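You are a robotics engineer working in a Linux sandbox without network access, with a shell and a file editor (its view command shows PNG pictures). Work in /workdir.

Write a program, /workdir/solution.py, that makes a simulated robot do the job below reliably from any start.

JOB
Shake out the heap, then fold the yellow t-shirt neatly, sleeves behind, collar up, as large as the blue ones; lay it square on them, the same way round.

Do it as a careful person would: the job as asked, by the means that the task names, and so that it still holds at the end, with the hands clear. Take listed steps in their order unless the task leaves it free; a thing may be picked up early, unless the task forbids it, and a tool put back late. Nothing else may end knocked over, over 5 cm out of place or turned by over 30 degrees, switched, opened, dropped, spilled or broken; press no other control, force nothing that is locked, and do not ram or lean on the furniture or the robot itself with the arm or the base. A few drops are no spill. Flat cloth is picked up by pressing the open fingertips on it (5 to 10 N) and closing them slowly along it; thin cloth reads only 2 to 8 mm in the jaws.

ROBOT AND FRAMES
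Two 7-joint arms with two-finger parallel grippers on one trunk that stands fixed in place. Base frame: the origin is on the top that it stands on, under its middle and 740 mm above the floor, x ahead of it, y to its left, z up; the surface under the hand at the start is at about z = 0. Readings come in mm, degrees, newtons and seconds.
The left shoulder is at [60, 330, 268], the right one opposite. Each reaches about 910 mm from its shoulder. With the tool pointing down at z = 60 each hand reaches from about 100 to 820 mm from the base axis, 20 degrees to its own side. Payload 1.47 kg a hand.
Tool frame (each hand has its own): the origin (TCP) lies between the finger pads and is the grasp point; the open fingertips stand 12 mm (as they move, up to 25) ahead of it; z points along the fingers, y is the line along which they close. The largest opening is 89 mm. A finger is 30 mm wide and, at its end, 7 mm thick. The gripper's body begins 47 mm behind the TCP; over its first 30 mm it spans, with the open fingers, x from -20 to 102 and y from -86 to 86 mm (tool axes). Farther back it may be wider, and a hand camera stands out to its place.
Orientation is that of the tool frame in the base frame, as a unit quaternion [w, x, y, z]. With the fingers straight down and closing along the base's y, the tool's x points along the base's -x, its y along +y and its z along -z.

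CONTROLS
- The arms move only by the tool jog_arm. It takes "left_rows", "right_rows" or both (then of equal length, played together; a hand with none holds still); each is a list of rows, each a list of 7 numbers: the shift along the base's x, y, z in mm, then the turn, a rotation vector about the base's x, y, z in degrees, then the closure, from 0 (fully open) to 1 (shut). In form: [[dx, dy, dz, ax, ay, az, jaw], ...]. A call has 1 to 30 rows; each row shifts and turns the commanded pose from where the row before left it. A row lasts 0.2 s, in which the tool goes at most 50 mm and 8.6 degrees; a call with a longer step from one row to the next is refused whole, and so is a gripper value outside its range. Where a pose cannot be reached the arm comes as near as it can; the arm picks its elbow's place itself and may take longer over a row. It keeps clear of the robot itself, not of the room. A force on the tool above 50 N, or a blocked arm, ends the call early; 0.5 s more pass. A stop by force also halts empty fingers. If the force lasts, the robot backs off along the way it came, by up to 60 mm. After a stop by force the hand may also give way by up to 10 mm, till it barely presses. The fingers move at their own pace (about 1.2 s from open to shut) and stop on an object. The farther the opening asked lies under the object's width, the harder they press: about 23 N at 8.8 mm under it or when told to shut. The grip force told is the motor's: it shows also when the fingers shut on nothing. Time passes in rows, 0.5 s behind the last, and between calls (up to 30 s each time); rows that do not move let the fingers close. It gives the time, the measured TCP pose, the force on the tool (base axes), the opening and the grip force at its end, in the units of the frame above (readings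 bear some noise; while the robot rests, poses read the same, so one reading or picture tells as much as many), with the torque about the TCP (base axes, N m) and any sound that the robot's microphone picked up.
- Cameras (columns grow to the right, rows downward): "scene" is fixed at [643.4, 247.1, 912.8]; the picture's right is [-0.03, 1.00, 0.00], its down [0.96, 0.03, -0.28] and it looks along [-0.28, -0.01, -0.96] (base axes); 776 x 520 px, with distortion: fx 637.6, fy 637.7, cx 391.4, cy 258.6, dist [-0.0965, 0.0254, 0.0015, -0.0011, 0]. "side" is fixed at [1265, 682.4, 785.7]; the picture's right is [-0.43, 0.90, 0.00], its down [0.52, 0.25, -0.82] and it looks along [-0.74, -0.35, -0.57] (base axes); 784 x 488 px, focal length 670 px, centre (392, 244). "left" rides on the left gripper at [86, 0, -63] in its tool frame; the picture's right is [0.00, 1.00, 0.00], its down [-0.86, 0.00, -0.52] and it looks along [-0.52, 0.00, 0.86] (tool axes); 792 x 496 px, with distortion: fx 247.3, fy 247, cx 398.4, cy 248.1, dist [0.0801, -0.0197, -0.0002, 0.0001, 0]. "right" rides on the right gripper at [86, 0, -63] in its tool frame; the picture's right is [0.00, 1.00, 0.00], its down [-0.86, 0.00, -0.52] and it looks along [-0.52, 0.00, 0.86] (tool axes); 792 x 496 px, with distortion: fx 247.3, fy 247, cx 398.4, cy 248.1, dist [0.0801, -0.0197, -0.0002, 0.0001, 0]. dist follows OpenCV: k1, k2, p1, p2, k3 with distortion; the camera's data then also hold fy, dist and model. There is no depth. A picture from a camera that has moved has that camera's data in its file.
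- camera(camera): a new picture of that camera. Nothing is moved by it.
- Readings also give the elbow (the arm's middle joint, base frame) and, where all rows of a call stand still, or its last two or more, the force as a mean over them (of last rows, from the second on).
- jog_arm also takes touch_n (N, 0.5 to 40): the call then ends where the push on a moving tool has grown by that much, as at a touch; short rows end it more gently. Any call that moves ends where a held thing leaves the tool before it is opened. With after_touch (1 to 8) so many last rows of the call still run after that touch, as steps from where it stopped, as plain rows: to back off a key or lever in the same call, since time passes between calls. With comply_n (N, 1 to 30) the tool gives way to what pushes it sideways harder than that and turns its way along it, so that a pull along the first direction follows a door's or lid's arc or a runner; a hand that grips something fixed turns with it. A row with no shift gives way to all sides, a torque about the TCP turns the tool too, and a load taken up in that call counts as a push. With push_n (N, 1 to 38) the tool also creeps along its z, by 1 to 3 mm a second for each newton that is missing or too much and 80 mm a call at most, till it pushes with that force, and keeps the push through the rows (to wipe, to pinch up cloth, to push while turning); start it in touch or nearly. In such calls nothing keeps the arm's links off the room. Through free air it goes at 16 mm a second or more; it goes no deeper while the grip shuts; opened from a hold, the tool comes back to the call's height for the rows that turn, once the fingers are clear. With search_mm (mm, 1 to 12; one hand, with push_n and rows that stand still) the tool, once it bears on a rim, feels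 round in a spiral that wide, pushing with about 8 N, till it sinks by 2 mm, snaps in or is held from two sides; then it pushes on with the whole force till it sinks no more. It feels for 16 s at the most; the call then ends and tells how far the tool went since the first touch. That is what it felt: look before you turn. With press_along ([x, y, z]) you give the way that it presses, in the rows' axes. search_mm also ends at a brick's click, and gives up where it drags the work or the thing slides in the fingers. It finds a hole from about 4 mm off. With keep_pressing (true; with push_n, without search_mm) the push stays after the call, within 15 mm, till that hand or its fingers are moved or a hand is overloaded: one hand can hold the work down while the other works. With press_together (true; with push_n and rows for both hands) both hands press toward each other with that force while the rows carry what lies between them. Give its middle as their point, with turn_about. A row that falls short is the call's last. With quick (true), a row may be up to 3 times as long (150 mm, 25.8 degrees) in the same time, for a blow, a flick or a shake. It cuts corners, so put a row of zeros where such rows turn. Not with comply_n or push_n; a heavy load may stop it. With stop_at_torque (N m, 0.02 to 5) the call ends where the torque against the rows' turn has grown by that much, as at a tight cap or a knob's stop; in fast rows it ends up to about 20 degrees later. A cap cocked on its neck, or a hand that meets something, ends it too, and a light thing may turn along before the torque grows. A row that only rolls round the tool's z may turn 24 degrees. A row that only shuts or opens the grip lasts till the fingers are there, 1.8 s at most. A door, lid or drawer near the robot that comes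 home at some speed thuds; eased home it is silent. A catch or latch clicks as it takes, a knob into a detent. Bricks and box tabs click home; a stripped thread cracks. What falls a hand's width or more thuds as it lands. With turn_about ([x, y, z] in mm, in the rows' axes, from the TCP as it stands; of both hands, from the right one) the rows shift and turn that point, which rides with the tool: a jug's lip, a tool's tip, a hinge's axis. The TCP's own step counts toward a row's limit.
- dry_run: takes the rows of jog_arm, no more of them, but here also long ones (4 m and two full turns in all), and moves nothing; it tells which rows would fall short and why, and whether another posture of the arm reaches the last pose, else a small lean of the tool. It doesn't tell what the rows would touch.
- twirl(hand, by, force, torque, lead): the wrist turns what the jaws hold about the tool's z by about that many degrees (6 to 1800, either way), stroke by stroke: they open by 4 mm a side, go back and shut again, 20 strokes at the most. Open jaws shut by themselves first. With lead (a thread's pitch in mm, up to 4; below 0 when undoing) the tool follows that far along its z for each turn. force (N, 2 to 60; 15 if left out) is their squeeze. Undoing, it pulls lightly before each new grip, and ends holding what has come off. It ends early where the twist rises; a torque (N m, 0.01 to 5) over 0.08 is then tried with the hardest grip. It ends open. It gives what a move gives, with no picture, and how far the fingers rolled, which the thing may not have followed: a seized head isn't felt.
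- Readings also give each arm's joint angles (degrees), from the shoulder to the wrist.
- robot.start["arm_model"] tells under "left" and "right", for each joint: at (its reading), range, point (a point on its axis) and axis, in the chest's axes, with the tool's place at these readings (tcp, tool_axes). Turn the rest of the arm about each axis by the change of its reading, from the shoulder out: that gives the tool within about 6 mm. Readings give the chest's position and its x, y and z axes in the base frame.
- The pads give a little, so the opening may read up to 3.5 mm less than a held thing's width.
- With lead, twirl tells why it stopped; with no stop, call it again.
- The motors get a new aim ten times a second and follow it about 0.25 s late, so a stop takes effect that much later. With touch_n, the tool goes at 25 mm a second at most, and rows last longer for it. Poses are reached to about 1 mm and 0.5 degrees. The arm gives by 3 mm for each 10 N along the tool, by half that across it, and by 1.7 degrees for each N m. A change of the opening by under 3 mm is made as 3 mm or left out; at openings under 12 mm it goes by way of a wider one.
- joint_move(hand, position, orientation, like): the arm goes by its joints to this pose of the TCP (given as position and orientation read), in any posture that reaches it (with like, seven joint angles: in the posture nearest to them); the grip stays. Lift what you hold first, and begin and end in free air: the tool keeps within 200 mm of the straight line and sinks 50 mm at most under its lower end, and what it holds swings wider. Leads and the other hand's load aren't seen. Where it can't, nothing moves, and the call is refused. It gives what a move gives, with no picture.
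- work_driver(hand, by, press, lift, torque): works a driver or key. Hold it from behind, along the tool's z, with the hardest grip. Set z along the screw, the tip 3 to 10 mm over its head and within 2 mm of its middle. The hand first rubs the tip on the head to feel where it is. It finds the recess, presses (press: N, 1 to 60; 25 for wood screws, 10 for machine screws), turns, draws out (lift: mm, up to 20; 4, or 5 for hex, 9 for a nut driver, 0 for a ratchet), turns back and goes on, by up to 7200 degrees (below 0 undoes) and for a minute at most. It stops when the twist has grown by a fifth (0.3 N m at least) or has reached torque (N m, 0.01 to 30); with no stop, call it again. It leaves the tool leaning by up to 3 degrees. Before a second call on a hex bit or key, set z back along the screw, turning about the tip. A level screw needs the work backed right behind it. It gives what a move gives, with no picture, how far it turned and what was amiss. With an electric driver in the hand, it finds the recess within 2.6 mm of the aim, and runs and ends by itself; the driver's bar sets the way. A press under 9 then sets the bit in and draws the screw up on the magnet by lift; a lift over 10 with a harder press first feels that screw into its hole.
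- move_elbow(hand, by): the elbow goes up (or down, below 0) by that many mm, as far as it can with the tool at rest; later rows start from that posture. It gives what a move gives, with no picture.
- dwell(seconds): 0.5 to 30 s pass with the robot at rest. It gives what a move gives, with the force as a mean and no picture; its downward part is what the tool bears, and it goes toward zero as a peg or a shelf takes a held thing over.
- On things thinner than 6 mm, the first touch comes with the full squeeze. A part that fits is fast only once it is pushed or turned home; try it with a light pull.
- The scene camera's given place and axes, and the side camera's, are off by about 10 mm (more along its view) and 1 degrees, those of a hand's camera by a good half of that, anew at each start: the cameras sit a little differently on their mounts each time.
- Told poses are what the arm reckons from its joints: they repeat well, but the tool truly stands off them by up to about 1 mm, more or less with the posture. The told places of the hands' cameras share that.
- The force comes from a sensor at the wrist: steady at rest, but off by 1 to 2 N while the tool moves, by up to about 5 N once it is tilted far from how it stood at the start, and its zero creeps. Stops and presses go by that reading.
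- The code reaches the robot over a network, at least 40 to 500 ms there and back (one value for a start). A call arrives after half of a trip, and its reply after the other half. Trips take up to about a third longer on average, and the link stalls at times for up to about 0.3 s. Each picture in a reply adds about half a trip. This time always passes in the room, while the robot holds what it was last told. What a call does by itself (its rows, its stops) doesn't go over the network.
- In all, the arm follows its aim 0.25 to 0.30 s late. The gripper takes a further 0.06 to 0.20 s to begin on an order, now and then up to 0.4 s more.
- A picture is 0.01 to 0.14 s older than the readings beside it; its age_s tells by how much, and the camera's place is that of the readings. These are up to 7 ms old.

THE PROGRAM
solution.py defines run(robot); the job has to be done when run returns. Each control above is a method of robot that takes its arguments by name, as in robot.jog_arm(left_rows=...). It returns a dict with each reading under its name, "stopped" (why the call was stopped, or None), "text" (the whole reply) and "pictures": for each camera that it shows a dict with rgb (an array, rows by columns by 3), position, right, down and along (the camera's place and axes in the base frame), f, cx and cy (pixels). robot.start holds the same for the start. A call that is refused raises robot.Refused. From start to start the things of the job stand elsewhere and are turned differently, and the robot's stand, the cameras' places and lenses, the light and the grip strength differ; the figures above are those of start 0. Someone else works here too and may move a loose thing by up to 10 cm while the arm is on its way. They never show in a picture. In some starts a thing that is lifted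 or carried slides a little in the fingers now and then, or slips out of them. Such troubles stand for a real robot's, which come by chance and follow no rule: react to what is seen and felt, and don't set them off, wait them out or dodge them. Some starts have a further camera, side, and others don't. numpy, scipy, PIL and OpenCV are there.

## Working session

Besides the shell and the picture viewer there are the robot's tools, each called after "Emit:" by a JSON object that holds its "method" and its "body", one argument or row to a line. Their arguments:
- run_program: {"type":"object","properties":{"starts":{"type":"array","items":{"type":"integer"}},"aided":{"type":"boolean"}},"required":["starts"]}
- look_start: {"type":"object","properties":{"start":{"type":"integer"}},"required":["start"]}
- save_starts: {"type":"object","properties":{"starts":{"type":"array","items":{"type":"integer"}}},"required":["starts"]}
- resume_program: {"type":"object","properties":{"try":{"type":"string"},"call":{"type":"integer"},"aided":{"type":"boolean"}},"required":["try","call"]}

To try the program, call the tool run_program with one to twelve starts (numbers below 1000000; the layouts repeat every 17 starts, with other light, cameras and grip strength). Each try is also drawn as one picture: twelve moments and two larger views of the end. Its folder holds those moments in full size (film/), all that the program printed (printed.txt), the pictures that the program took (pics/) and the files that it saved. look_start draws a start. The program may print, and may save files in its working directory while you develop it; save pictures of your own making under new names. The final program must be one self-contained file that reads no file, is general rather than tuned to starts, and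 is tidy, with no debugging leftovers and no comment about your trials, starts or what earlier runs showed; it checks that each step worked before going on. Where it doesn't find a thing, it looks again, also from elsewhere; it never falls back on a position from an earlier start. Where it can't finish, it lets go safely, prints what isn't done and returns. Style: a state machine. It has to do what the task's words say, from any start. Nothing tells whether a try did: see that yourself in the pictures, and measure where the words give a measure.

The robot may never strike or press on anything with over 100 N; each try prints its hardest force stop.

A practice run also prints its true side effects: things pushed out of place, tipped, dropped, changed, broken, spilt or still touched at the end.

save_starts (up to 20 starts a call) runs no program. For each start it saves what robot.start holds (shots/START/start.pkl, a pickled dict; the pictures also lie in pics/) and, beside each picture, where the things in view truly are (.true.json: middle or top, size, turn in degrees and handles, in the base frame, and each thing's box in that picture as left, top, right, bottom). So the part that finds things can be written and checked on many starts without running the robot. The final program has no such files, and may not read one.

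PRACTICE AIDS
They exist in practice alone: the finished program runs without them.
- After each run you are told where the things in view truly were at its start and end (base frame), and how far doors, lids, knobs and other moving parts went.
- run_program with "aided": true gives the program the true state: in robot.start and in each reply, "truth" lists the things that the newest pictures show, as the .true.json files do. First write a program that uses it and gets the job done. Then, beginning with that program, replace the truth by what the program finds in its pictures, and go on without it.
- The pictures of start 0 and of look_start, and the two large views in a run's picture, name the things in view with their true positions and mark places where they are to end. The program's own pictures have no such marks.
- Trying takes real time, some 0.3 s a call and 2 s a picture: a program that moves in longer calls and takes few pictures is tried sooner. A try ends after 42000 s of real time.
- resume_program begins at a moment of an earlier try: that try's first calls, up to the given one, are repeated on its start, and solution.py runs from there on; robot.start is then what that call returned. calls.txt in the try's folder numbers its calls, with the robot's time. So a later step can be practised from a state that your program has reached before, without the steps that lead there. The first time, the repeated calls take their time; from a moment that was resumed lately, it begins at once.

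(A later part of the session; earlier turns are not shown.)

```bash
cd /workdir; cat src/h_holds.py src/i_job.py
```

```text
# ---------------------------------------------------------------- choosing how to take up the crumpled shirt

ANYWHERE = 0.1          # the worth of a hold at any part that is no corner
HEAP_DEPTH = 17.0       # how far inside the edge of crumpled cloth the middle of the jaws is set


def landmarks(outline):
    """For each point of the rim, how likely a hem corner, a sleeve tip and a shoulder lies just inside it.
    A small network that was taught on simulated crumpled shirts passes what each point sees along the rim."""
    weights = iter(np.sinh(np.frombuffer(base64.b85decode("".join(WEIGHTS.split())), np.int8) / 24) / 20)

    def take(rows, columns=40):
        return np.fromiter(weights, float, rows * columns).reshape(rows, columns)

    def layer(values, columns=40):
        return values @ take(values.shape[1], columns) + take(1, columns)

    state = np.maximum(layer(outline.features()), 0)
    for stride in (1, 3, 9, 20, 2, 6):
        taps = [np.roll(state, -stride * step, 0) for step in range(-2, 3)] + [state.mean(0)]
        state = state + np.maximum(layer(sum(tap * gain for tap, gain in zip(taps, take(6)))), 0)
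    return dict(zip("HSA", 1 / (1 + np.exp(-layer(state, 3).T))))


class Choice:
    """Grips to take the shirt up by, the hold that they are hoped to give, and how sure that is.
    The span between the hands is that of the hold, unless the cloth between the grips lies straight.
    With the face of the shirt known, the first grip is at its side 1."""

    def __init__(self, hold, grips, sureness, worth, straight=False, face=0):
        self.hold, self.grips, self.sureness, self.worth, self.straight, self.face = hold, grips, sureness, worth, straight, face
        self.span = norm(grips[0].held - grips[1].held) if straight else hold.span

    def keeping_side(self, grips):
        """At which side the left hand must end for the back to come up; 0 if that is not known."""
        return self.face if grips.get("left") is self.grips[0] else -self.face

    def face_after(self, laying, grips):
        return self.keeping_side(grips) * laying.side


class Shaker:
    """Plans the handlings that bring the shirt from a heap to lying flat with its back up."""

    def __init__(self, handler):
        self.handler, self.room = handler, handler.room
        self.used = []          # the holds so far, and the area that the shirt covered before each
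        self.missed = []        # where the jaws have found no cloth since then
        self.hem = None         # the frame and the face of the shirt, if it was last laid down by its hem for sure

    def freshness(self, hold, spread):
        """A hold counts for less each time that it has lately failed to spread the shirt."""
        areas = [area for _, area in self.used[1:]] + [spread.area]
        alike = (HOLDS["HH"], SWAP) if hold is SWAP else (hold,)
        vain = sum(last in alike and after < 1.1 * before for (last, before), after in list(zip(self.used, areas))[-4:])
        return 1 if spread.flat else (0.75 if spread.open or self.hem else 0.55) ** vain

    def usable(self, middles):
        usable = self.handler.footing(middles) > 22
        for place in self.missed:
            usable &= norm((middles - place)[..., :2]) > 20
        return usable & (np.minimum(*(reach.cost(middles) for reach in self.handler.reach.values())) < 25)

    def choices(self, outline, spread):
        hem = (spread.frame, spread.face) if spread.open else self.hem
        found = self.hem_choices(outline, *hem) if hem else []
        hem_found, middles, peaks = bool(found), outline.rim + HEAP_DEPTH * outline.inward, []
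        usable = self.usable(middles) & (outline.inside(middles + HEAP_DEPTH * outline.inward) > 3)
        for part, chances in landmarks(outline).items():
            chances = (chances + norm(outline.rim - outline.centre) / 1e4) * usable * self.handler.rng.uniform(0.9, 1, len(chances))
            for _ in range(3):
                best = chances.argmax()
                if chances[best]:
                    edge = outline.rim[best] + (self.room.ground(middles[best]) + 6) * UP
                    peaks.append((part, min(chances[best], 0.99), Grip(edge, -outline.inward[best], HEAP_DEPTH, 30)))
                chances = chances * (norm(middles - middles[best]) > 70)
        found += [Choice(ONE_HAND, [grip], chance, ANYWHERE + (ONE_HAND.worth - ANYWHERE) * chance) for _, chance, grip in peaks]
        for (part, a, first), (partner, b, second) in itertools.combinations(peaks, 2):
            hold = HOLDS["".join(sorted(part + partner))]
            if 170 < norm(first.middle - second.middle) < hold.span + 60 and not (hem_found and hold is HOLDS["HH"]):
                found.append(Choice(hold, [first, second], a * b, hold.worth * a * b + 1.8 * ANYWHERE * (a + b - 2 * a * b)))
        return found

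    def hem_choices(self, outline, frame, face):
        """The choices of the hem corners, if they show where the frame has them."""
        ways = {side: heading(frame.angle + 180 + DIAGONAL * side) for side in (1, -1)}
        tips = [outline.tip(frame.at((side * HEM[0], 0)), way) for side, way in ways.items()]
        grips = [Grip(tip + (self.room.ground(tip) + 3) * UP, way, 12) for tip, way in zip(tips, ways.values())]
        corners = frame.local(np.array(tips))
        if np.abs(np.abs(corners) - HEM).max() > 75 or not self.usable(np.array([grip.middle for grip in grips])).all():
            return []
        straight = norm(tips[0] - tips[1]) > 2 * HEM[0] - 18
        return [Choice(hold, grips, 1, 1.2 * hold.worth, straight, face) for hold in (HOLDS["HH"], SWAP)[:1 + abs(face)]]

    def taken(self, choice, area):
        """Keep in mind how the shirt, which covered so much, has been taken up."""
        self.used.append((choice.hold, area))
        self.hem = None

    def laid(self, choice, laying, grips):
        if choice.sureness == 1:
            self.hem = laying.spot, choice.face_after(laying, grips)

    def plan(self, outline, spread, spots):
        """The best choice, laying and course. A laying that may be the last is checked for the folds that follow."""
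        for _ in range(3):
            choice, laying, course = self.best(outline, spread, spots)
            last = choice.sureness == 1 and choice.hold is not SWAP and choice.face_after(laying, course.grips) >= 0
            if not last or spots.bears_out(laying.spot):
                break
        return choice, laying, course

    def best(self, outline, spread, spots):
        """The choice, laying and course that promise to get the shirt flat soonest."""
        handler, plans = self.handler, []
        ways = [(0.4 * cost - 3 * HANDLING * choice.worth * self.freshness(choice.hold, spread), choice, grips)
                for choice in self.choices(outline, spread) for cost, grips in handler.hands_for(choice.grips)]
        ways.sort(key=by_cost)
        for first in range(0, min(len(ways), 24), 6):
            for cost, choice, grips in ways[first:first + 6]:
                liking = spots.liking(choice.hold, choice.sureness, choice.keeping_side(grips))
                plans += [(cost + 0.4 * lay + rank, choice, grips, laying)
                          for rank, (lay, laying) in enumerate(spots.layings(grips, choice.hold, liking))]
            plans.sort(key=by_cost)
            best = None
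            for cost, choice, grips, laying in plans[:12]:
                if best and cost > best[0]:
                    break
                course = handler.plan(grips, functools.partial(laying.keys, handler.bases, grips, choice.span))
                if course and (not best or cost + max(course.strain - 3, 0) < best[0]):
                    best = cost + max(course.strain - 3, 0), choice, laying, course
            if best:
                return best[1:]
            del plans[:12]
        raise NoWay("the arms cannot take the shirt up")


# ---------------------------------------------------------------- the job

MOST_HANDLINGS, MOST_STEPS = 40, 150
ON_PILE = 16.5          # how far an edge of the folded shirt may end from the pile's
NEAR_ENOUGH = 23.0      # and how far where the arms can do no better
STOPGAPS = (-30, 30, -55, 55, 80)
ALL_LAYERS = 2.2        # the least that the jaws read on both layers of an edge


class State(Enum):
    FIND_PILE = "finding the pile of blue shirts"
    INSPECT = "seeing how the yellow shirt lies"
    SHAKE_OUT = "shaking the shirt out"
    FOLD_SIDE = "folding a side in"
    CHECK_SIDES = "checking the folded sides"
    FOLD_HALF = "folding the shirt in half"
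    CHECK_PACKET = "checking the folded shirt"
    CARRY = "bringing the folded shirt onto the pile"
    DONE = "done"


# Where the job goes on after a trouble; a state that is not named here is tried again.
AFTER_TROUBLE = {State.SHAKE_OUT: State.INSPECT, State.FOLD_SIDE: State.CHECK_SIDES,
                 State.FOLD_HALF: State.CHECK_SIDES, State.CARRY: State.CHECK_PACKET}


class Job:
    """The state machine. Each state's method gives the next state; each handling is followed by a look."""

    def __init__(self, robot):
        self.body = Body(robot)
        views = [View(picture) for camera, picture in robot.start["pictures"].items() if camera != "side"]
        self.room = find_room(views, np.array([self.body.spheres(hand) for hand in HANDS]))
        self.handler = Handler(self.body, self.room)
        self.eyes, self.shaker = Eyes(self.handler), Shaker(self.handler)
        self.handlings, self.just_missed = 0, False
        self.planned_for = self.folder = self.carrier = self.spots = None
        self.expected = self.outline = self.spread = None                   # where the shirt should be; what was seen
        self.frame = self.folds = self.side = self.tries = None             # folds and tries are kept for each side
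        self.packet, self.moves = None, 0

    def run(self):
        state = State.FIND_PILE
        try:
            for _ in range(MOST_STEPS):
                print(state.value)
                if state is State.DONE:
                    return
                state = self.step(state)
            raise Unfinished("too many steps have failed")
        except Unfinished as reason:
            self.let_go_safely()
            print(f"Not done: the yellow shirt does not lie folded on the pile. Stopped while {state.value}: {reason}.")

    def step(self, state):
        try:
            return getattr(self, state.name.lower())()
        except NoWay as trouble:
            if self.folds is not None and not self.moves:
                self.spots.shun(self.frame)
            return State.INSPECT if state is State.SHAKE_OUT else self.start_over(trouble)
        except (Trouble, self.body.robot.Refused, ValueError, IndexError) as trouble:
            self.report(trouble)
            self.let_go_safely()
            return AFTER_TROUBLE.get(state, state)

    # ---- what the states share

    def report(self, trouble):
        print(f"  {trouble}")

    def let_go_safely(self):
        for _ in range(3):
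            with contextlib.suppress(Trouble, self.body.robot.Refused):
                return self.handler.let_go_anywhere()

    def start_over(self, reason):
        self.report(reason)
        if self.folds is not None and any(self.tries.values()):
            self.spread, self.shaker.hem = Spread(self.outline, 0), None
        self.folds = None
        return State.SHAKE_OUT

    def plan_ahead(self):
        """Work out the spots for folding, anew if the pile has moved."""
        if self.planned_for is None or norm(self.planned_for.corners() - self.room.pile.corners()).max() > 25:
            self.planned_for = self.room.pile
            self.spots = Spots(self.handler, self.folder, self.carrier)

    def see(self, height):
        self.outline = self.eyes.shirt(self.expected, height)
        self.expected = self.outline.points

    def take(self, course, keys, least=ALL_LAYERS):
        """Go to the course's grips, correct so many of its keys by a look from there, and pinch the cloth."""
        if self.handlings >= MOST_HANDLINGS:
            raise Unfinished(f"the shirt has been handled {MOST_HANDLINGS} times")
        self.handler.approach(course)
        shifts = {hand: self.eyes.aim(hand, grip, self.outline) for hand, grip in course.grips.items()}
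        course.correct(shifts, keys)
        self.handlings += 1
        self.handler.pinch(course)
        held = self.handler.holding() if self.just_missed else self.handler.holding(least)
        empty = [grip.middle for hand, grip in course.grips.items() if hand not in held]
        self.just_missed, self.shaker.missed = bool(empty), self.shaker.missed + empty if empty else []
        if empty:
            raise Trouble("the jaws have not caught the cloth")

    def lay_down(self, course, speed, lifted=False):
        """What has been lifted stops swinging before it is set down."""
        stages = np.arange(2, course.count - 2)
        for part in (stages[:-4], stages[-4:]) if lifted else (stages,):
            self.handler.carry(course, part, speed, homeward=lifted and part[0] == 2)
        self.handler.let_go(course)

    # ---- the states

    def find_pile(self):
        self.expected = self.eyes.search(yellowness, 5000, "the yellow shirt")
        self.eyes.find_pile()
        self.folder, self.carrier = Folder(self.handler, self.room.pile.size), Carrier(self.handler, self.room.pile.size)
        return State.INSPECT

    def inspect(self):
        self.folds = None
        self.see(4)
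        self.spread = spread = Spread(self.outline, 1 + 0.04 * len(self.shaker.used))
        if spread.open:
            spread.face = self.eyes.face(spread.frame)
        if self.shaker.used and self.room.pile.outside(self.outline.rim).min() < 110:
            self.eyes.follow_pile()
        self.plan_ahead()
        if not (self.shaker.used and spread.flat and spread.face > 0):
            return State.SHAKE_OUT
        self.spots.rehearse(spread.frame)
        self.frame, self.folds, self.tries, self.moves = spread.frame, {}, {1: 0, -1: 0}, 0
        return self.next_fold()

    def shake_out(self):
        choice, laying, course = self.shaker.plan(self.outline, self.spread, self.spots)
        self.take(course, 2 * self.spread.open, 1.0)
        self.shaker.taken(choice, self.spread.area)
        for stages, speeds in (((1.18, 2), (130, 300)), ((3, 4), 420)):
            self.handler.move(course, stages, speeds)
            self.handler.check_course(course, stages[-1])
        self.expected = laying.footprint()
        stages = {6: 300, 7: 300, 8: 300, 9: 300}.items()
        if not choice.straight or not self.spread.open:
            if len(course.hands) == 2:
                self.handler.stretch(course, 5)
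            stages = [(5, 240), *[(5.45, 600), (5, 600)] * 2, *stages]
        self.handler.move(course, *zip(*stages))
        self.handler.let_go(course)
        self.shaker.laid(choice, laying, course.grips)
        return State.INSPECT

    def next_fold(self):
        """Choose the next fold from the outline: a side that sticks out, else the one in half."""
        width = self.folder.width
        for side in [*self.folds, *(side for side in (1, -1) if side not in self.folds)]:
            outs = side_profile(self.outline, self.frame, side)[1]
            line = self.folds.get(side, width - self.folds.get(-side, width / 2))
            edge = min(np.percentile(outs, 45), line + 20)
            if side in self.folds and np.sort(outs[3:-3])[2] < line - 32:
                return self.start_over("a side is folded in too far")
            if (outs < edge + 16).all():
                self.folds[side] = edge
                continue
            if self.tries[side] >= 5:
                return self.start_over("a side does not stay folded")
            self.side, self.folds[side] = side, line
            return State.FOLD_SIDE
        right, left = self.folds[1], self.folds[-1]
        if not -14 < right + left - width < 24 or abs(right - left) > 46:
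            return self.start_over("the sides are not folded evenly to the pile's width")
        return State.FOLD_HALF

    def fold_side(self):
        courses = self.folder.side(self.outline, self.frame, self.side, self.folds[self.side], len(self.folds) == 2, STOPGAPS)
        course = courses[self.tries[self.side] % len(courses)]
        self.take(course, course.count)
        self.tries[self.side] += 1
        self.expected = self.frame.at(pattern(self.folds))
        self.lay_down(course, 200)
        return State.CHECK_SIDES

    def check_sides(self):
        self.see(6)
        moved = Frame(self.outline.centre - 0.52 * LENGTH * self.frame.up, self.frame.angle)
        points = pattern(self.folds)
        points = points[(points[:, 0] * self.side < 70) & (np.abs(points[:, 0]) < HEM[0] + 5)]
        self.frame = frame = fit_pattern(self.outline, points, [self.frame, moved])
        ends = frame.at([(out, up) for out in (-54, 0, 54) for up in (0, NAPE[1] + abs(out) / 5)])
        if np.abs(self.outline.inside(ends)).max() > 30:
            return State.INSPECT
        return self.next_fold()

    def fold_half(self):
        course, self.packet = self.folder.half(self.outline, self.frame)
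        self.take(course, course.count)
        self.expected = ring(self.packet.origin, 190)
        self.lay_down(course, 240)
        return State.CHECK_PACKET

    def check_packet(self):
        views = self.eyes.follow_pile()
        near = norm(self.packet.origin - self.room.pile.origin) < 130
        self.outline, views = self.eyes.packet(self.packet.origin, views if near else None)
        self.packet, self.expected = self.outline.box().facing(self.packet.angle), self.outline.points
        misfit, flaws = self.carrier.misfit(self.packet), packet_flaws(self.outline, views[:2], self.packet, self.room)
        draped = self.moves and misfit > 30
        if max(flaws.values()) > (2.5 if draped else 1 + 0.01 * self.handlings):
            self.plan_ahead()
            return self.start_over(f"the folded shirt is not neat: {max(flaws, key=flaws.get)}")
        if misfit < ON_PILE + min(self.moves, 5):
            return State.DONE
        return State.CARRY if self.moves < 8 else self.start_over("the folded shirt does not come to lie on the pile")

    def carry(self):
        try:
            move = self.carrier.plan(self.outline, self.packet)
        except NoWay:
            if self.carrier.misfit(self.packet) < NEAR_ENOUGH:
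                return State.DONE
            raise
        self.moves += 1
        self.take(move.course, 3)
        self.lay_down(move.course, 260 if move.lifted else 150, move.lifted)
        self.packet = move.goal
        return State.CHECK_PACKET


def run(robot):
    Job(robot).run()
```

```bash
cd /workdir; cat src/d_sight.py; cat dev/b1.py dev/hooks.py dev/mk.sh
```

```text
# ---------------------------------------------------------------- seeing

FINGER_SPHERES = np.array([(0, side * y, z - TIP, r) for side in (-1, 1)
                           for y, z, r in ((49, 3, 15), (50, -14, 17), (54, -32, 21), (72, -48, 24))]
                          + [(0, 0, -110, 44)], float)
POLE_SPHERES = np.array([(*(np.array(a) + t * np.subtract(b, a)), radius + 8) for a, b, radius in POLE
                         for t in np.linspace(0, 1, int(norm(np.subtract(b, a)) / radius) + 2)])


def tints(rgb, blur=0.8):
    """Warmth (yellow against blue), redness (red against green) and brightness of each pixel."""
    smooth = cv2.GaussianBlur(rgb.astype(np.float32), (0, 0), blur) + 3
    red, green, blue = np.moveaxis(np.log(smooth), -1, 0)
    return (red + green) / 2 - blue, red - green, smooth.mean(2)


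def yellowness(rgb):
    """Above 0 on the yellow shirt."""
    warmth, redness, brightness = tints(rgb)
    least = 0.54 - 0.14 * np.clip((35 - brightness) / 20, 0, 1)
    return np.minimum(warmth - least, np.minimum(redness + 0.05, 0.3 + 0.2 * warmth - redness) * 3)


def blueness(rgb):
    """Above 0 on the blue shirts."""
    warmth, redness, _ = tints(rgb, 1.2)
    return np.minimum(-0.09 - warmth, -0.1 - redness)


def grey_warmth(warmth, redness, brightness):
    """The warmth of grey things in a picture: the colder of its two peaks, grey and wood."""
    usable = (brightness > 45) & (brightness < 235) & (redness > -0.2)
    counts, edges = np.histogram(warmth[usable], bins=120, range=(-0.4, 0.8))
    counts, levels = np.sqrt(ndi.gaussian_filter1d(counts.astype(float), 2.5)), (edges[1:] + edges[:-1]) / 2
    wood = ndi.maximum_filter1d(np.r_[counts[27:], np.zeros(27)], 11)
    score = (counts + 0.05 * counts.max()) * (wood + 0.25 * counts.max()) * np.exp(-((levels - 0.04) / 0.3) ** 2)
    return levels[score.argmax()]


def find_room(views, arms):
    """Fit the table's outline to the wood in the views. The walls are where no veined floor shows beyond it,
    and not where the arms' spheres are."""
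    step = 6
    line = np.arange(-1410, 1411, step)
    cells = np.stack([*np.meshgrid(line, line, indexing="ij"), np.zeros((len(line),) * 2)], -1)
    wood, plain, veins = np.zeros((3,) + cells.shape[:2], np.float32)
    for view in views:
        warmth, redness, brightness = tints(view.rgb, 1.2)
        warmth = warmth - grey_warmth(warmth, redness, brightness)
        telling = (brightness > 35) & (warmth > -0.2) & (warmth < 0.8) & (redness > -0.25)
        votes = np.where(telling, np.where(warmth > 0.135, 1, -1), 0).astype(np.float32)
        shade = np.log(view.rgb.mean(2, dtype=np.float32) + 5)
        grain = np.abs(cv2.GaussianBlur(shade, (0, 0), 1.5) - cv2.GaussianBlur(shade, (0, 0), 4))
        grain = cv2.medianBlur(np.clip(grain * 3000, 0, 255).astype(np.uint8), 31).astype(np.float32)
        pixels = view.project(cells)
        votes = cv2.remap(votes, pixels, None, cv2.INTER_NEAREST) * (norm(cells - view.position) < 3 * view.position[2])
        wood += votes > 0
        plain += votes < 0
        veins += (votes < 0) * cv2.remap(grain, pixels, None, cv2.INTER_NEAREST)
    score = np.where(wood > 0, 1, np.where(plain > 0, -0.6, 0)).astype(np.float32)
    fits = []
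    for angle in np.arange(180.0):
        turned = cv2.warpAffine(score, cv2.getRotationMatrix2D((len(line) // 2,) * 2, -angle, 1), score.shape)
        inside = cv2.boxFilter(turned, -1, (int(TABLE_DEPTH / step), int(TABLE_LENGTH / step)),
                               normalize=False, borderType=cv2.BORDER_CONSTANT)
        for base in arms[:, 0]:
            inside[np.abs(line - base @ heading(angle)) > TABLE_LENGTH / 2 - 30] = -1e8
            inside[:, np.abs(line - base @ heading(angle + 90)) > TABLE_DEPTH / 2 - 30] = -1e8
        i, j = np.unravel_index(inside.argmax(), inside.shape)
        fits.append((inside[i, j], angle, line[i], line[j]))
    _, angle, middle_u, middle_v = max(fits)
    u, v = cells @ heading(angle) - middle_u, cells @ heading(angle + 90) - middle_v
    known = (plain > 0) & (wood == 0)

    def floor_share(beyond, beside):
        strip = known & (beyond > 30) & (beyond < 300) & beside
        return (veins[strip] > 25 * plain[strip]).sum() / (50 + strip.sum())

    def guess(side):
        room = Room(angle - 180 * (side < 0), side * middle_u + TABLE_LENGTH / 2, side * middle_v + TABLE_DEPTH / 2)
        return (floor_share(side * v - TABLE_DEPTH / 2, np.abs(u) < TABLE_LENGTH / 2)
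                - floor_share(side * u - TABLE_LENGTH / 2, np.abs(v) < 300) - min(room.from_walls(arms).min(), 0) / 100), room

    return min(map(guess, (1, -1)), key=by_cost)[1]


class TableEdges:
    """Keeps the room's place true to the table's edges, as the hands' cameras come to see them from near."""

    def __init__(self, room):
        self.room, self.first = room, np.array([room.table.angle, room.end, room.wall])
        self.found = self.places()
        self.errors = np.full(len(self.found), 1e4)

    def places(self):
        corners = self.room.table.corners()
        return np.linspace(corners, np.roll(corners, -1, 0), 25)[2:-2].reshape(-1, 3)

    def add(self, view):
        """Find where the wood ends, across each edge, and fit the room to the surest of all that has been found.
        A view is the less sure the more it slants, and from beyond an edge it also shows the table's flank."""
        places, outward = self.places(), np.tile(heading(self.room.table.angle + np.array([180, 270, 0, 90])), (21, 1))
        probes = places[:, None] + np.arange(-50, 51, 2.0)[:, None] * outward[:, None]
        pixels, rays = view.project(probes), places - view.position
        warmth = cv2.remap(tints(view.rgb)[0], pixels, None, cv2.INTER_LINEAR)
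        errors = 2 + (0.01 * norm(rays) ** 2 + 100 * np.maximum(-(rays * outward).sum(1), 0)) / view.position[2]
        better = (view.holds(pixels).all(1) & unhidden(view.position, probes[:, ::10], view.blinds).all(1) & (errors < self.errors)
                  & (np.ptp(warmth, axis=1) < 0.5) & (warmth[:, :8].mean(1) > warmth[:, -8:].mean(1) + 0.1))
        self.found[better] = probes[better, ndi.gaussian_filter1d(warmth[better], 2, axis=1, order=1).argmin(1)]
        self.errors[better] = errors[better]

        def misses(pose):
            return np.r_[Room(*pose).on_table(self.found) / self.errors, (pose - self.first) * [1.2, 0.1, 0.1]]

        self.room.place(*least_squares(misses, self.first, loss="soft_l1").x)


def unhidden(eye, points, spheres):
    """Whether each point can be seen from the eye past the spheres (x, y, z, radius). Eyes may be many."""
    rays = points - eye[..., None, :]
    length = norm(rays)[..., None]
    centres = spheres[..., :3] - eye[..., None, :]
    along = rays @ np.swapaxes(centres, -1, -2) / length
    nearest = np.clip(along, 0, length)
    squares = (centres ** 2).sum(-1)[..., None, :] - 2 * along * nearest + nearest ** 2
    return (squares > spheres[..., None, :, 3] ** 2).all(-1)


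def with_radii(centres, radii):
    return np.concatenate([centres, np.broadcast_to(radii[:, None], centres.shape[:-1] + (1,))], -1)


def own_blinds(centres, position, frame):
    """The spheres of an arm that can stand before its own hand camera."""
    fingers = position[..., None, :] + FINGER_SPHERES[:, :3] @ np.swapaxes(frame, -1, -2)
    return np.concatenate([with_radii(centres[..., :WRIST, :], RADII[:WRIST] + 10),
                           with_radii(fingers, FINGER_SPHERES[:, 3])], -2)


class Grid:
    """Level cells; columns run along the base's x, rows along its y."""

    def __init__(self, origin, step):
        self.origin, self.step = origin, step

    def index(self, points):
        return (np.asarray(points)[..., :2] - self.origin[:2]) / self.step

    def place(self, indices):
        indices = np.asarray(indices, float)
        return np.concatenate([self.origin[:2] + indices * self.step, 0 * indices[..., :1]], -1)

    def at(self, values, points):
        column, row = np.moveaxis(self.index(points), -1, 0)
        found = ndi.map_coordinates(values, [np.ravel(row), np.ravel(column)], order=1, mode="nearest")
        return found.reshape(row.shape)


class Chart(Grid):
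    """A square as seen from above, put together from views, the most trusted first.
    What it shows is taken to lie at a height over the table or, with an overhang given, over the table and the pile."""

    def __init__(self, centre, half, views, room, height, overhang=None, step=2.0):
        super().__init__(at_height(centre, height) - [half, half, 0], step)
        line = np.arange(int(2 * half / step) // 5 * 5) * step
        self.cells = self.origin + np.stack([*np.meshgrid(line, line), np.zeros((len(line),) * 2)], -1)
        self.height, self.overhang = height, overhang
        if overhang is not None:
            self.cells[..., 2] += room.ground(self.cells, overhang)
        self.near_table = room.on_table(self.cells) > -70
        self.source = np.full(self.cells.shape[:2], -1)
        self.layers = []
        coarse = self.cells[2::5, 2::5]
        for index, view in enumerate(views):
            pixels = view.project(self.cells)
            if view.position[2] > SHELF_HEIGHT:
                for level in (SHELF_HEIGHT, min(SHELF_HEIGHT + 200, view.position[2])):
                    crossing = self.cells + (view.position - self.cells) * level / view.position[2]
                    pixels[crossing @ room.axes[1] > room.wall - SHELF_DEPTH - 15] = -999
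            clear = unhidden(view.position, coarse.reshape(-1, 3), view.blinds).reshape(coarse.shape[:2])
            seen = np.kron(clear, np.ones((5, 5), bool)) & view.holds(pixels)
            self.source[seen & (self.source < 0)] = index
            self.layers.append((view, pixels))

    def merged(self, colour, unknown=-1):
        """A colour's measure, laid out on the chart. Where no view is sure to be clear, the first may yet show it."""
        layers = [cv2.remap(colour(view.rgb), pixels, None, cv2.INTER_LINEAR) for view, pixels in self.layers]
        merged = np.where(layers[0] > 0, layers[0], unknown)
        for index, values in enumerate(layers):
            merged[self.source == index] = values[self.source == index]
        return merged

    def outline(self, colour, least=4000.0):
        """The outline of the largest patch of a colour, or None."""
        mask = largest_patch((self.merged(colour) > 0) & self.near_table)
        return Outline(self, mask) if mask.sum() * self.step ** 2 > least else None

    def hidden(self, points):
        """Whether no view shows these points."""
        return self.at(np.pad(self.source[1:-1, 1:-1] < 0, 1, constant_values=True).astype(float), points) > 0


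def largest_patch(mask):
    labels, count = ndi.label(ndi.binary_opening(mask, iterations=1))
    if not count:
        return np.zeros_like(mask)
    return ndi.binary_fill_holes(labels == np.bincount(labels.ravel())[1:].argmax() + 1)


class Outline:
    """The outline of a patch on a grid: its rim in steps of about 8 mm, with the way inward at each."""

    def __init__(self, grid, mask):
        self.grid, self.mask = grid, mask
        self.area = mask.sum() * grid.step ** 2
        inner, outer = (cv2.distanceTransform(m.astype(np.uint8), cv2.DIST_L2, 5) for m in (mask, ~mask))
        self.depth = (inner - outer - mask + 0.5) * grid.step
        stride = int(8 / grid.step)
        self.points = grid.place(np.argwhere(mask[::stride, ::stride])[:, ::-1] * stride)
        self.centre = self.points.mean(0)
        contour = max(cv2.findContours(mask.astype(np.uint8), cv2.RETR_EXTERNAL, cv2.CHAIN_APPROX_NONE)[0], key=len)
        line = ndi.gaussian_filter1d(grid.place(contour[::-1, 0]), 3.5 / grid.step, axis=0, mode="wrap")
        line = np.r_[line, line[:1]]
        along = np.r_[0, np.cumsum(norm(np.diff(line, axis=0)))]
        steps = np.linspace(0, along[-1], max(int(along[-1] / 8), 8), endpoint=False)
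        self.rim = np.stack([np.interp(steps, along, column) for column in line.T], 1)
        self.inward = np.cross(UP, unit(ndi.gaussian_filter1d(self.rim, 2.2, axis=0, order=1, mode="wrap")))

    def inside(self, points):
        """How far inside the outline the points lie."""
        return self.grid.at(self.depth, points)

    def extent(self, start, direction):
        """How far the patch reaches from a point in a direction."""
        steps = np.arange(0, 400.0)
        return np.max(steps[self.inside(start + steps[:, None] * direction) > 0], initial=0)

    def tip(self, near, outward):
        """The corner that points outward, near a point."""
        apart = norm(self.rim - at_height(near, 0))
        rim = self.rim[apart < max(60, apart.min() + 30)]
        out = rim @ outward
        middle = np.average(rim, 0, np.maximum(out - out.max() + 14, 0))
        return middle + outward * (out.max() - middle @ outward)

    def box(self, eye=None, height=0.0):
        """The rectangle along the charted patch's four edges. An eye beyond an edge also sees the flank under it."""
        angle, sure = cv2.minAreaRect(self.rim[:, :2].astype(np.float32))[2], ~self.grid.hidden(self.rim - 6 * self.inward)
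        for _ in range(3):
            frame, edges, slopes = Frame(self.centre, angle), [], []
            for outward in heading(angle + np.array([-90.0, 0, 90, 180])):
                out, along = (self.rim - frame.origin) @ outward, (self.rim - frame.origin) @ np.cross(UP, outward)
                on_edge = (out > 0) & (np.abs(along - (along.max() + along.min()) / 2) < 0.36 * np.ptp(along))
                on_edge &= sure | ((on_edge & sure).sum() < 8)
                edges.append(np.percentile(out[on_edge], 60))
                slopes.append(np.polyfit(along[on_edge], out[on_edge], 1)[0])
                if eye is not None:
                    edges[-1] -= max((eye - frame.origin) @ outward - edges[-1], 0) * height / eye[2]
            angle -= np.degrees(np.median(slopes))
        right, top, left, bottom = edges
        return Box(frame.at([(right - left) / 2, (top - bottom) / 2]), frame.angle, [right + left, top + bottom], height)

    def features(self):
        """The shape as seen from each point of the rim, in that point's own axes."""
        count = len(self.rim)
        axes = np.stack([self.inward, np.cross(self.inward, UP)], 1)
        steps = np.array([2, 4, 7, 12, 20, 34])
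        steps = np.r_[steps, -steps]
        neighbours = self.rim[(np.arange(count)[:, None] + steps) % count] - self.rim[:, None]
        neighbours = neighbours @ np.swapaxes(axes, 1, 2) / (4.0 * np.abs(steps)[:, None])
        radii = np.repeat([45.0, 95, 170, 270, 390], 9)
        fan = heading(np.outer([34, 30, 26, 20, 15], np.arange(-4, 5)).ravel())[:, :2] * radii[:, None]
        around = np.tanh(self.inside(self.rim[:, None] + fan @ axes) / (0.3 * radii))
        middle = (axes @ (self.centre - self.rim)[..., None])[..., 0] / 120
        whole = np.tile([self.area / 4e4 - 2.7, count / 50 - 3.5], (count, 1))
        return np.c_[neighbours.reshape(count, -1), around, middle, whole].astype(np.float32)


def drawn(corners):
    """The outline of a polygon."""
    grid = Grid(corners.min(0) - 40, 2.0)
    mask = np.zeros(grid.index(corners.max(0) + 40).astype(int)[::-1], np.uint8)
    return Outline(grid, cv2.fillPoly(mask, [grid.index(corners).round().astype(np.int32)], 1) > 0)


# The right half of the flat shirt's outline, from the middle of the hem.
HEM, ARMPIT, CUFF, SLEEVE_TIP = (170, 0), (170, 265), (206, 260), (262, 340)
SHOULDER_TIP, NECK_SIDE, NAPE = (149, 427), (54, 473), (0, 462)
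LENGTH = NECK_SIDE[1]
NECK_DEPTH = 67.0       # how far the front neckline dips


def pattern(folds=None):
    """Points round the flat shirt. Folds tell for each side (1, -1) that is folded in how far out the fold lies."""
    pieces = []
    for side in (1, -1):
        corners = [HEM, ARMPIT, CUFF, SLEEVE_TIP, SHOULDER_TIP]
        if folds and side in folds:
            corners = [(folds[side], 0), (folds[side], np.interp(folds[side], *zip(NECK_SIDE, SHOULDER_TIP)))]
        corners = np.array([(0, 0), *corners, NECK_SIDE, NAPE])[::side] * [side, 1]
        pieces += [np.linspace(a, b, int(norm(b - a) / 15) + 1, endpoint=False) for a, b in zip(corners, corners[1:])]
    return np.concatenate(pieces)


def fit_pattern(outline, points, guesses):
    """The frame near one of the guesses in which the points lie best on the outline."""
    def depths(pose):
        return np.r_[outline.inside(Frame([pose[0], pose[1], 0], pose[2] / 3).at(points)), 0.3 * (pose - first)]

    fits = []
    for guess in guesses:
        pose = first = np.r_[guess.origin[:2], 3 * guess.angle]
        for scale in (40, 7):
            fit = least_squares(depths, pose, loss="cauchy", f_scale=scale, max_nfev=25,
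                                jac=lambda p: np.stack([depths(p + d) - depths(p - d) for d in np.eye(3)], 1) / 2)
            pose = fit.x
        fits.append((fit.cost, pose))
    pose = min(fits, key=by_cost)[1]
    return Frame([pose[0], pose[1], 0], pose[2] / 3)


def find_neckline(views, frame, top, height):
    """How clearly the dark seam of the front neckline shows on a shirt that ends so far up the frame; 0 if hidden."""
    line = np.arange(-110, 111.0)
    cells = frame.at(np.stack(np.meshgrid(line, line + top - NECK_DEPTH), -1)) + height * UP
    probes, contrasts = cells[110:170:20, 70:151:20].reshape(-1, 3), [0.0]
    for view in views:
        if not (unhidden(view.position, probes, view.blinds).all() and view.holds(view.project(probes)).all()):
            continue
        shade = cv2.remap(np.log(view.rgb.mean(2, dtype=np.float32) + 5), view.project(cells), None, cv2.INTER_CUBIC)
        shade = cv2.GaussianBlur(shade, (0, 0), 0.7)
        for radius in (48, 56, 64, 72, 82):
            darkness = []
            for outward in heading(np.degrees(np.linspace(-62, 62, 60) / radius) - 90)[:, :2]:
                inner, seam, outer = (cv2.getRectSubPix(shade, (61, 53), ((radius + d) * outward + (110, 110 + radius)).tolist())
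                                      for d in (-4, 0, 4))
                darkness.append(np.clip(np.minimum(inner, outer) - seam, -0.06, 0.12))
            contrasts.append(np.mean([ndi.maximum_filter(part.mean(0), 3) for part in np.array_split(darkness, 5)], 0).max())
    return max(contrasts)
"""real batch with extra pictures and a time cap"""
import sys; sys.path.insert(0,'/workdir/dev')
import lib,hooks,traceback
from lib import *
from aid import Logged
CAP=7000
class B1(hooks.Watch):
    def __init__(s,robot):
        super().__init__(robot); s.cam='side' if 'side' in robot.start['pictures'] and not hooks.QUIET else 'scene'
        h=s.handler; let_go=h.let_go; stretch=h.stretch; face=s.eyes.face
        def lg(*a): s.body.look(s.cam); let_go(*a)
        def st(*a): stretch(*a); s.body.look(s.cam)
        def fc(frame):
            r=face(frame); print('  FACE',r,'cross %.0f'%s.cross(),'call',getattr(s.robot,'n',0),'frame',frame.origin[:2],round(frame.angle,1)); return r
        h.let_go=lg; h.stretch=st; s.eyes.face=fc
    def take(s,course,*a):
        if time.time()-s.t0>CAP+(0 if s.folds is None else 2600): raise Unfinished('time cap')
        super().take(course,*a)
        if s.folds is not None: s.body.look(course.hands[0])
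    def start_over(s,reason):
        if s.folds is not None and any(s.tries.values()) and time.time()-s.t0>5000: raise Unfinished(str(reason))
        return super().start_over(reason)
def run(robot):
    try: B1(robot if hooks.QUIET else Logged(robot)).run()
    except Exception: traceback.print_exc(file=sys.stdout)
"""the program with logging and chart pictures"""
import sys; sys.path.insert(0,'/workdir/dev')
import lib,traceback
from lib import *
from aid import Logged,chart_picture
QUIET=False; import os; lib.MOST_HANDLINGS=int(os.environ.get("MOST",40))
R1=lambda v:np.round(np.asarray(v,float)).astype(int).tolist()
def timed(cls,name,show):
    f=getattr(cls,name)
    def g(s,*a,**k):
        t=time.process_time()
        try: r=f(s,*a,**k)
        except Trouble as e: print('  %s FAILED %s %.0fs'%(name.upper(),e,time.process_time()-t),flush=True); raise
        text=show(s,r,*a,**k)
        if text: print('  %s %s %.0fs'%(name.upper(),text,time.process_time()-t),flush=True)
        return r
    setattr(cls,name,g)
def brief(c): return 'strain %.1f cost %.0f '%(c.strain,c.cost)+' '.join('%s%s>%s lean %d'%(h[0],R1(c.poses(1)[h][0]),R1(c.poses(c.count-3)[h][0]),np.degrees(np.arccos(-c.poses(1)[h][1][2,2]))) for h in c.hands)
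timed(Spots,'rehearse',lambda s,r,f:'%s %d folding %.1f'%(R1(f.origin[:2]),f.angle%360,s.folding[s.nearness(f).argmax()]))
timed(Eyes,'aim',lambda s,r,h,*a:'%s %s'%(h,r[:2]))
timed(Handler,'pinch',lambda s,r,c:' '.join('%s w%.1f z%.0f'%(h[0],s.body.width(h),s.body.pose(h)[0][2]) for h in c.hands))
timed(Handler,'stretch',lambda s,r,c,k:'span %.0f'%norm(s.body.pose('left')[0]-s.body.pose('right')[0]))
neck=lib.find_neckline
def spy_neck(views,frame,top,height):
    r=neck(views,frame,top,height); print('  NECK top %.0f contrast %.3f'%(top,r)); return r
lib.find_neckline=spy_neck
timed(Handler,'room_for',lambda s,r,h,w:'%s %s of %s'%(h,R1(r),R1(w)) if abs(w[2])>1 else '')
go_on=Course.go_on
def spy_go_on(c,key,postures):
    at=int(np.argmin(np.abs(c.stages-key))); dq={h[0]:R1(np.degrees(postures[h]-c.postures[h][at])) for h in c.hands}; before=c.strain; r=go_on(c,key,postures)
    if c.strain>5 or max(np.abs(d).max() for d in dq.values())>14:
        print('  GO_ON key %d strain %.1f (planned %.1f) dq'%(key,c.strain,before),dq,{h[0]:R1(np.degrees(postures[h])) for h in c.hands},flush=True)
        if c.strain>10: pickle.dump(c,open('course%d.pkl'%(time.time()%1e5),'wb'))
    return r
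Course.go_on=spy_go_on
class Watch(Job):
    def __init__(s,robot):
        super().__init__(robot); s.k=0; s.robot=robot; s.t0=time.time(); print('room',bearing(s.room.axes[0]).round(),round(s.room.end),round(s.room.wall))
    def report(s,trouble):
        print('  TROUBLE',repr(trouble),flush=True)
        if isinstance(trouble,(ValueError,IndexError)): traceback.print_exc(file=sys.stdout)
    def save(s,tag,lines=(),marks=(),half=330,centre=None):
        c=Chart(s.outline.centre if centre is None else centre,half,[v for v,_ in s.outline.grid.layers],s.room,s.outline.grid.height,s.outline.grid.overhang,half/220); im=chart_picture(c,s.outline,marks); n=len(im)-1
        px=lambda p:(n-c.index(p)[...,::-1]).round().astype('i4')
        for l in lines:
            if len(l)==4: cv2.polylines(im,[px(l)],True,(255,255,0),1)
            else:
                for p in px(l): cv2.circle(im,tuple(map(int,p)),1,(255,255,0),-1)
        s.k+=1; cv2.putText(im,f'{s.k} {tag}',(4,16),0,.55,(255,255,255),2); cv2.imwrite(f'c{s.k:02d}.jpg',im)
        pickle.dump((tag,s.outline.grid.origin,s.outline.grid.step,np.packbits(s.outline.mask),s.outline.mask.shape,getattr(s.robot,'yellow',None),getattr(s.robot,'n',0)),open('seen.pkl','ab'))
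    def cross(s):
        t=getattr(s.robot,'yellow',None)
        if not t or 'own_corners' not in t: return 0
        H1,H2,S1,S2=np.array(t['own_corners']); return np.cross(H1-H2,np.array(t['neck'])-H2)[2]/1000
    def truth(s):
        t=getattr(s.robot,'yellow',None)
        return 'TRUE open %s top %s cross %.0f'%(t.get('lies_open'),t.get('top_z'),s.cross()) if t else ''
    def find_pile(s):
        r=super().find_pile(); p=s.room.pile; print('  PILE',p.origin,round(p.angle,1),p.size,getattr(s.robot,'blue','')); return r
    def plan_ahead(s):
        p=s.spread
        if s.folds is None: print('  SEE %d area %.0f open %d flat %d face %d'%(s.k+1,s.outline.area,p.open,p.flat,p.face),np.array(getattr(p,'flaws',[])),p.frame and (R1(p.frame.origin[:2]),round(p.frame.angle%360)),s.truth(),'clock %.0f'%(time.time()-s.t0),flush=True)
        super().plan_ahead()
    def shake_out(s):
        plan=s.shaker.plan
        def spy(*a):
            t=time.process_time(); r=choice,laying,c=plan(*a); name=([k for k,v in HOLDS.items() if v is choice.hold]+['swap' if choice.hold is SWAP else 'one'])[0]
            print('  HOLD',name,'sure %.2f'%choice.sureness,'straight'*bool(choice.straight),'spot',R1(laying.spot.origin[:2]),round(laying.spot.angle),'side',laying.side,'keep',choice.keeping_side(c.grips),'lift',laying.lift,brief(c),'%.0fs'%(time.process_time()-t),flush=True)
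            s.save(name+' face%d'%s.spread.face,[s.spread.frame.at(pattern())] if s.spread.frame else [],[(h[0],g.middle) for h,g in c.grips.items()]); return r
        s.shaker.plan=spy
        try: return super().shake_out()
        finally: s.shaker.plan=plan
    def take(s,course,*a):
        if s.folds is not None: print('  TAKE',course.count,'keys',brief(course),flush=True)
        super().take(course,*a)
    def next_fold(s):
        before=dict(s.folds); r=super().next_fold(); print('  FOLDS',{k:round(v) for k,v in (s.folds or before).items()},r.name,R1(s.frame.origin[:2]),'%.1f'%(s.frame.angle%360),s.truth())
        for side in before: print('    profile',side,*side_profile(s.outline,s.frame,side)[1][::3].astype(int))
        s.save(r.name,[s.frame.at(pattern(before))]); return r
    def check_packet(s):
        r=super().check_packet(); p=s.room.pile; b=s.packet
        print('  PACKET at',p.local(b.origin),'turn %.1f'%wrap(b.angle-p.angle),'size',b.size,'want',p.size,'misfit %.0f'%s.carrier.misfit(b),{k:round(float(v),2) for k,v in packet_flaws(s.outline,[v for v,_ in s.outline.grid.layers],b,s.room).items()},'own',b.origin[:2],round(b.angle%360,1),'pile',p.origin[:2],round(p.angle,1),'clock %.0f'%(time.time()-s.t0),flush=True)
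        t=getattr(s.robot,'yellow',None)
        if t: print('    TRUE',{k:t.get(k) for k in('centre','size','yaw','top_z','neck','corners')},getattr(s.robot,'blue',''))
        s.save(r.name,[b.corners(),p.corners()],half=220); return r
def run(robot):
    try: Watch(robot if QUIET else Logged(robot)).run()
    except Exception: traceback.print_exc(file=sys.stdout)
#!/bin/bash
# quiet mock runs: logs in /tmp/mock_START.txt
export OPENBLAS_NUM_THREADS=1
for a in "$@"; do python /workdir/dev/mock.py $a > /tmp/mock_$a.txt 2>&1; done
```

```bash
cd /workdir; cat /tmp/p6.py; cat dev/spots.py; cat /tmp/s1.py; cat dev/ed.py
```

```text
import sys; sys.path.insert(0,'/workdir/dev')
from views import *
import re,os
def collect():
    out=[]
    for run,no in [('019_start3',3),('025_start36',36),('025_start43',43),('025_start35',35),('025_start38',38),('025_start34',34),('031_start111',111),('031_start113',113),('031_start106',106)]:
        lines=open(f'/workdir/runs/{run}/printed.txt',errors='ignore').read().split('\n'); last=0; V=None
        for i,l in enumerate(lines):
            m=re.match(r'(\d+) camera',l)
            if m: last=int(m[1])
            m=re.search(r'PILE \[([^\]]*)\] ([\d.]+)',l)
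            if m: pile=Box(np.array(m[1].split(),float),float(m[2]),(215,244),41)
            if 'PACKET at' in l or (no==106 and 'not neat' in l):
                V=V or run_views(run,no)
                vs=[(load(),t) for n,cam,load,t in V if last-3<n<=last]; T=[t for t in vs[0][1] or [] if 'yellow' in t['name']]
                m=re.search(r'own \[([^\]]*)\] ([\d.]+)',l)
                if m: own=np.array(m[1].split()+[0],float); ang=float(m[2])
                elif no==106: own,ang=np.array(T[0]['centre'])*[1,1,0],95
                else: continue
                m=re.search(r'pile \[([^\]]*)\] ([\d.]+)',l)
                if m: pile=Box(np.array(m[1].split()+[0],float),float(m[2]),(215,244),41)
                out.append((no,last,own,ang,(pile.origin,pile.angle),T and T[0],[v.__dict__ for v,_ in vs[:2]]))
    return out
if not os.path.exists('/workdir/data/packs2.pkl'): pickle.dump(collect(),open('/workdir/data/packs2.pkl','wb'))
def packs():
    for no,n,own,ang,pile,T,vs in pickle.load(open('/workdir/data/packs2.pkl','rb')):
        views=[]
        for d in vs: v=View.__new__(View); v.__dict__.update(d); views.append(v)
        room=Room(*ROOMS[no%17]); room.pile=Box(*pile,(215,244),41); e=Eyes.__new__(Eyes); e.room=room
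        o=e.yellow(own,400,views[:1],PACKET_HEIGHT,OVERHANG); yield no,n,o,o.box().facing(ang),views,room,T
if __name__=='__main__':
    ims=[]
    for no,n,o,b,views,room,T in packs():
        v=views[0]; h=room.ground(b.origin)+PACKET_HEIGHT; line=np.arange(-160,160,1.)
        cells=b.at(np.stack(np.meshgrid(line,-line),-1))+h*UP; im=cv2.remap(v.rgb,v.project(cells),None,cv2.INTER_CUBIC)
        sh=cv2.GaussianBlur(np.log(im.mean(2,dtype=np.float32)+5),(0,0),1.6); dark=cv2.morphologyEx(sh,cv2.MORPH_BLACKHAT,cv2.getStructuringElement(cv2.MORPH_ELLIPSE,(15,15)))
        inner=(o.inside(cells)>10)&(-line[:,None]<b.size[1]/2-95)
        print(no,n,b.size,'fill %.3f'%(o.area/b.size.prod()),'corners',(-o.inside(b.corners())).round(),'out %.0f'%b.outside(o.rim).max(),'top',T and T['top_z'],'dark',[(dark[inner]>t).sum() for t in (.08,.12,.2)],'tips %.0f'%(b.local(o.rim)[:,1].max()-b.size[1]/2))
        im=np.clip(im[...,::-1]*(150/np.median(im.max(2))),0,255).astype('u1').copy(); im[inner&(dark>.12)]=(0,0,255); s=(b.size/2).astype(int); cv2.rectangle(im,tuple(map(int,160-s)),tuple(map(int,160+s)),(255,255,255),1); cv2.putText(im,f'{no} {n}',(5,20),0,.6,(255,255,255),2); ims.append(im)
    while len(ims)%5: ims.append(ims[0]*0)
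    cv2.imwrite('/tmp/m.jpg',np.vstack([np.hstack(ims[i:i+5]) for i in range(0,len(ims),5)]))
import sys; sys.path.insert(0,'/workdir/dev')
from lib import *
from mock0 import Kin
PILES={2:(-211,99,50),3:(-262,231,44),4:(-268,172,38),5:(-237,176,20),6:(-201,173,65),7:(-189,150,49),9:(-164,121,61),10:(-172,147,35),12:(-227,122,50),13:(-271,166,27),16:(-295,261,60),15:(-213,-390,130),14:(496,-321,210)}
SIZE=np.array([215.,244.])
def true_pile(i):
    k=Kin(i); b=[t for t in k.truth if 'blue' in t['name']]
    if b and i%17 not in(15,): return Box(b[0]['centre'],b[0]['yaw']+90,SIZE,41.)
    x,y,a=PILES[i%17]; return Box([x,y,0],a,SIZE,41.)
def handler(i):
    k=Kin(i); k.room.pile=true_pile(i); return Handler(Body(k),k.room)
def canvas(h):
    room=h.room; im=np.full((440,440,3),255,'u1'); px=lambda p:np.stack([220-p[...,1]/4.6,240-p[...,0]/4.6],-1).astype('i4')
    c=np.array([(room.end-a)*room.axes[0]+(room.wall-b)*room.axes[1] for a,b in((0,0),(1430,0),(1430,810),(0,810))]); cv2.fillPoly(im,[px(c)],(190,215,225)); cv2.line(im,px(c[0]),px(c[1]),(0,0,0),3)
    for p in h.planner.posts: cv2.circle(im,px(p),int(p[2]/4.6),(60,60,60),-1)
    cv2.fillPoly(im,[px(room.pile.corners())],(200,140,60)); cv2.circle(im,px(room.pile.at([0,100])),4,(90,40,0),-1); return im,px
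def describe(c,full=True):
    if not c: return print('  no course')
    print('  COURSE strain %.1f cost %.1f'%(c.strain,c.cost),len(c.stages),'stages')
    for k in range(c.count*full):
        print('    ',k,*['%s %s yaw %4.0f lean %2.0f to %4.0f |'%(h[0],p.round(),bearing(f[:,0]),np.degrees(np.arccos(-f[2,2])),bearing(f[:,2])) for h,(p,f) in c.poses(k).items()])
def sheet(ims,cols=3):
    while len(ims)%cols: ims.append(ims[0]*0)
    cv2.imwrite('/tmp/m.jpg',np.vstack([np.hstack(ims[i:i+cols]) for i in range(0,len(ims),cols)]))
import sys; sys.path.insert(0,'/workdir/dev')
from spots import *
ims=[]
for i in (14,15):
    h=handler(i); im,px=canvas(h)
    g=np.stack(np.meshgrid(np.arange(-1000,1000,25.),np.arange(-1000,1000,25.),[8.]),-1).reshape(-1,3); g=g[h.room.on_table(g)>0]
    L,R=(h.reach[a].cost(g)<12 for a in HANDS)
    for p,l,r in zip(px(g),L,R):
        if l or r: cv2.circle(im,p,1,(0,160,0) if l and r else (255,0,0) if l else (0,0,255),-1)
    ims.append(cv2.resize(im,None,fx=1.6,fy=1.6))
sheet(ims,2)
def edit(f,*pairs):
    s=open('/workdir/'+f).read()
    for a,b in pairs:
        assert s.count(a)==1,(f,a,s.count(a)); s=s.replace(a,b)
    open('/workdir/'+f,'w').write(s)
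```

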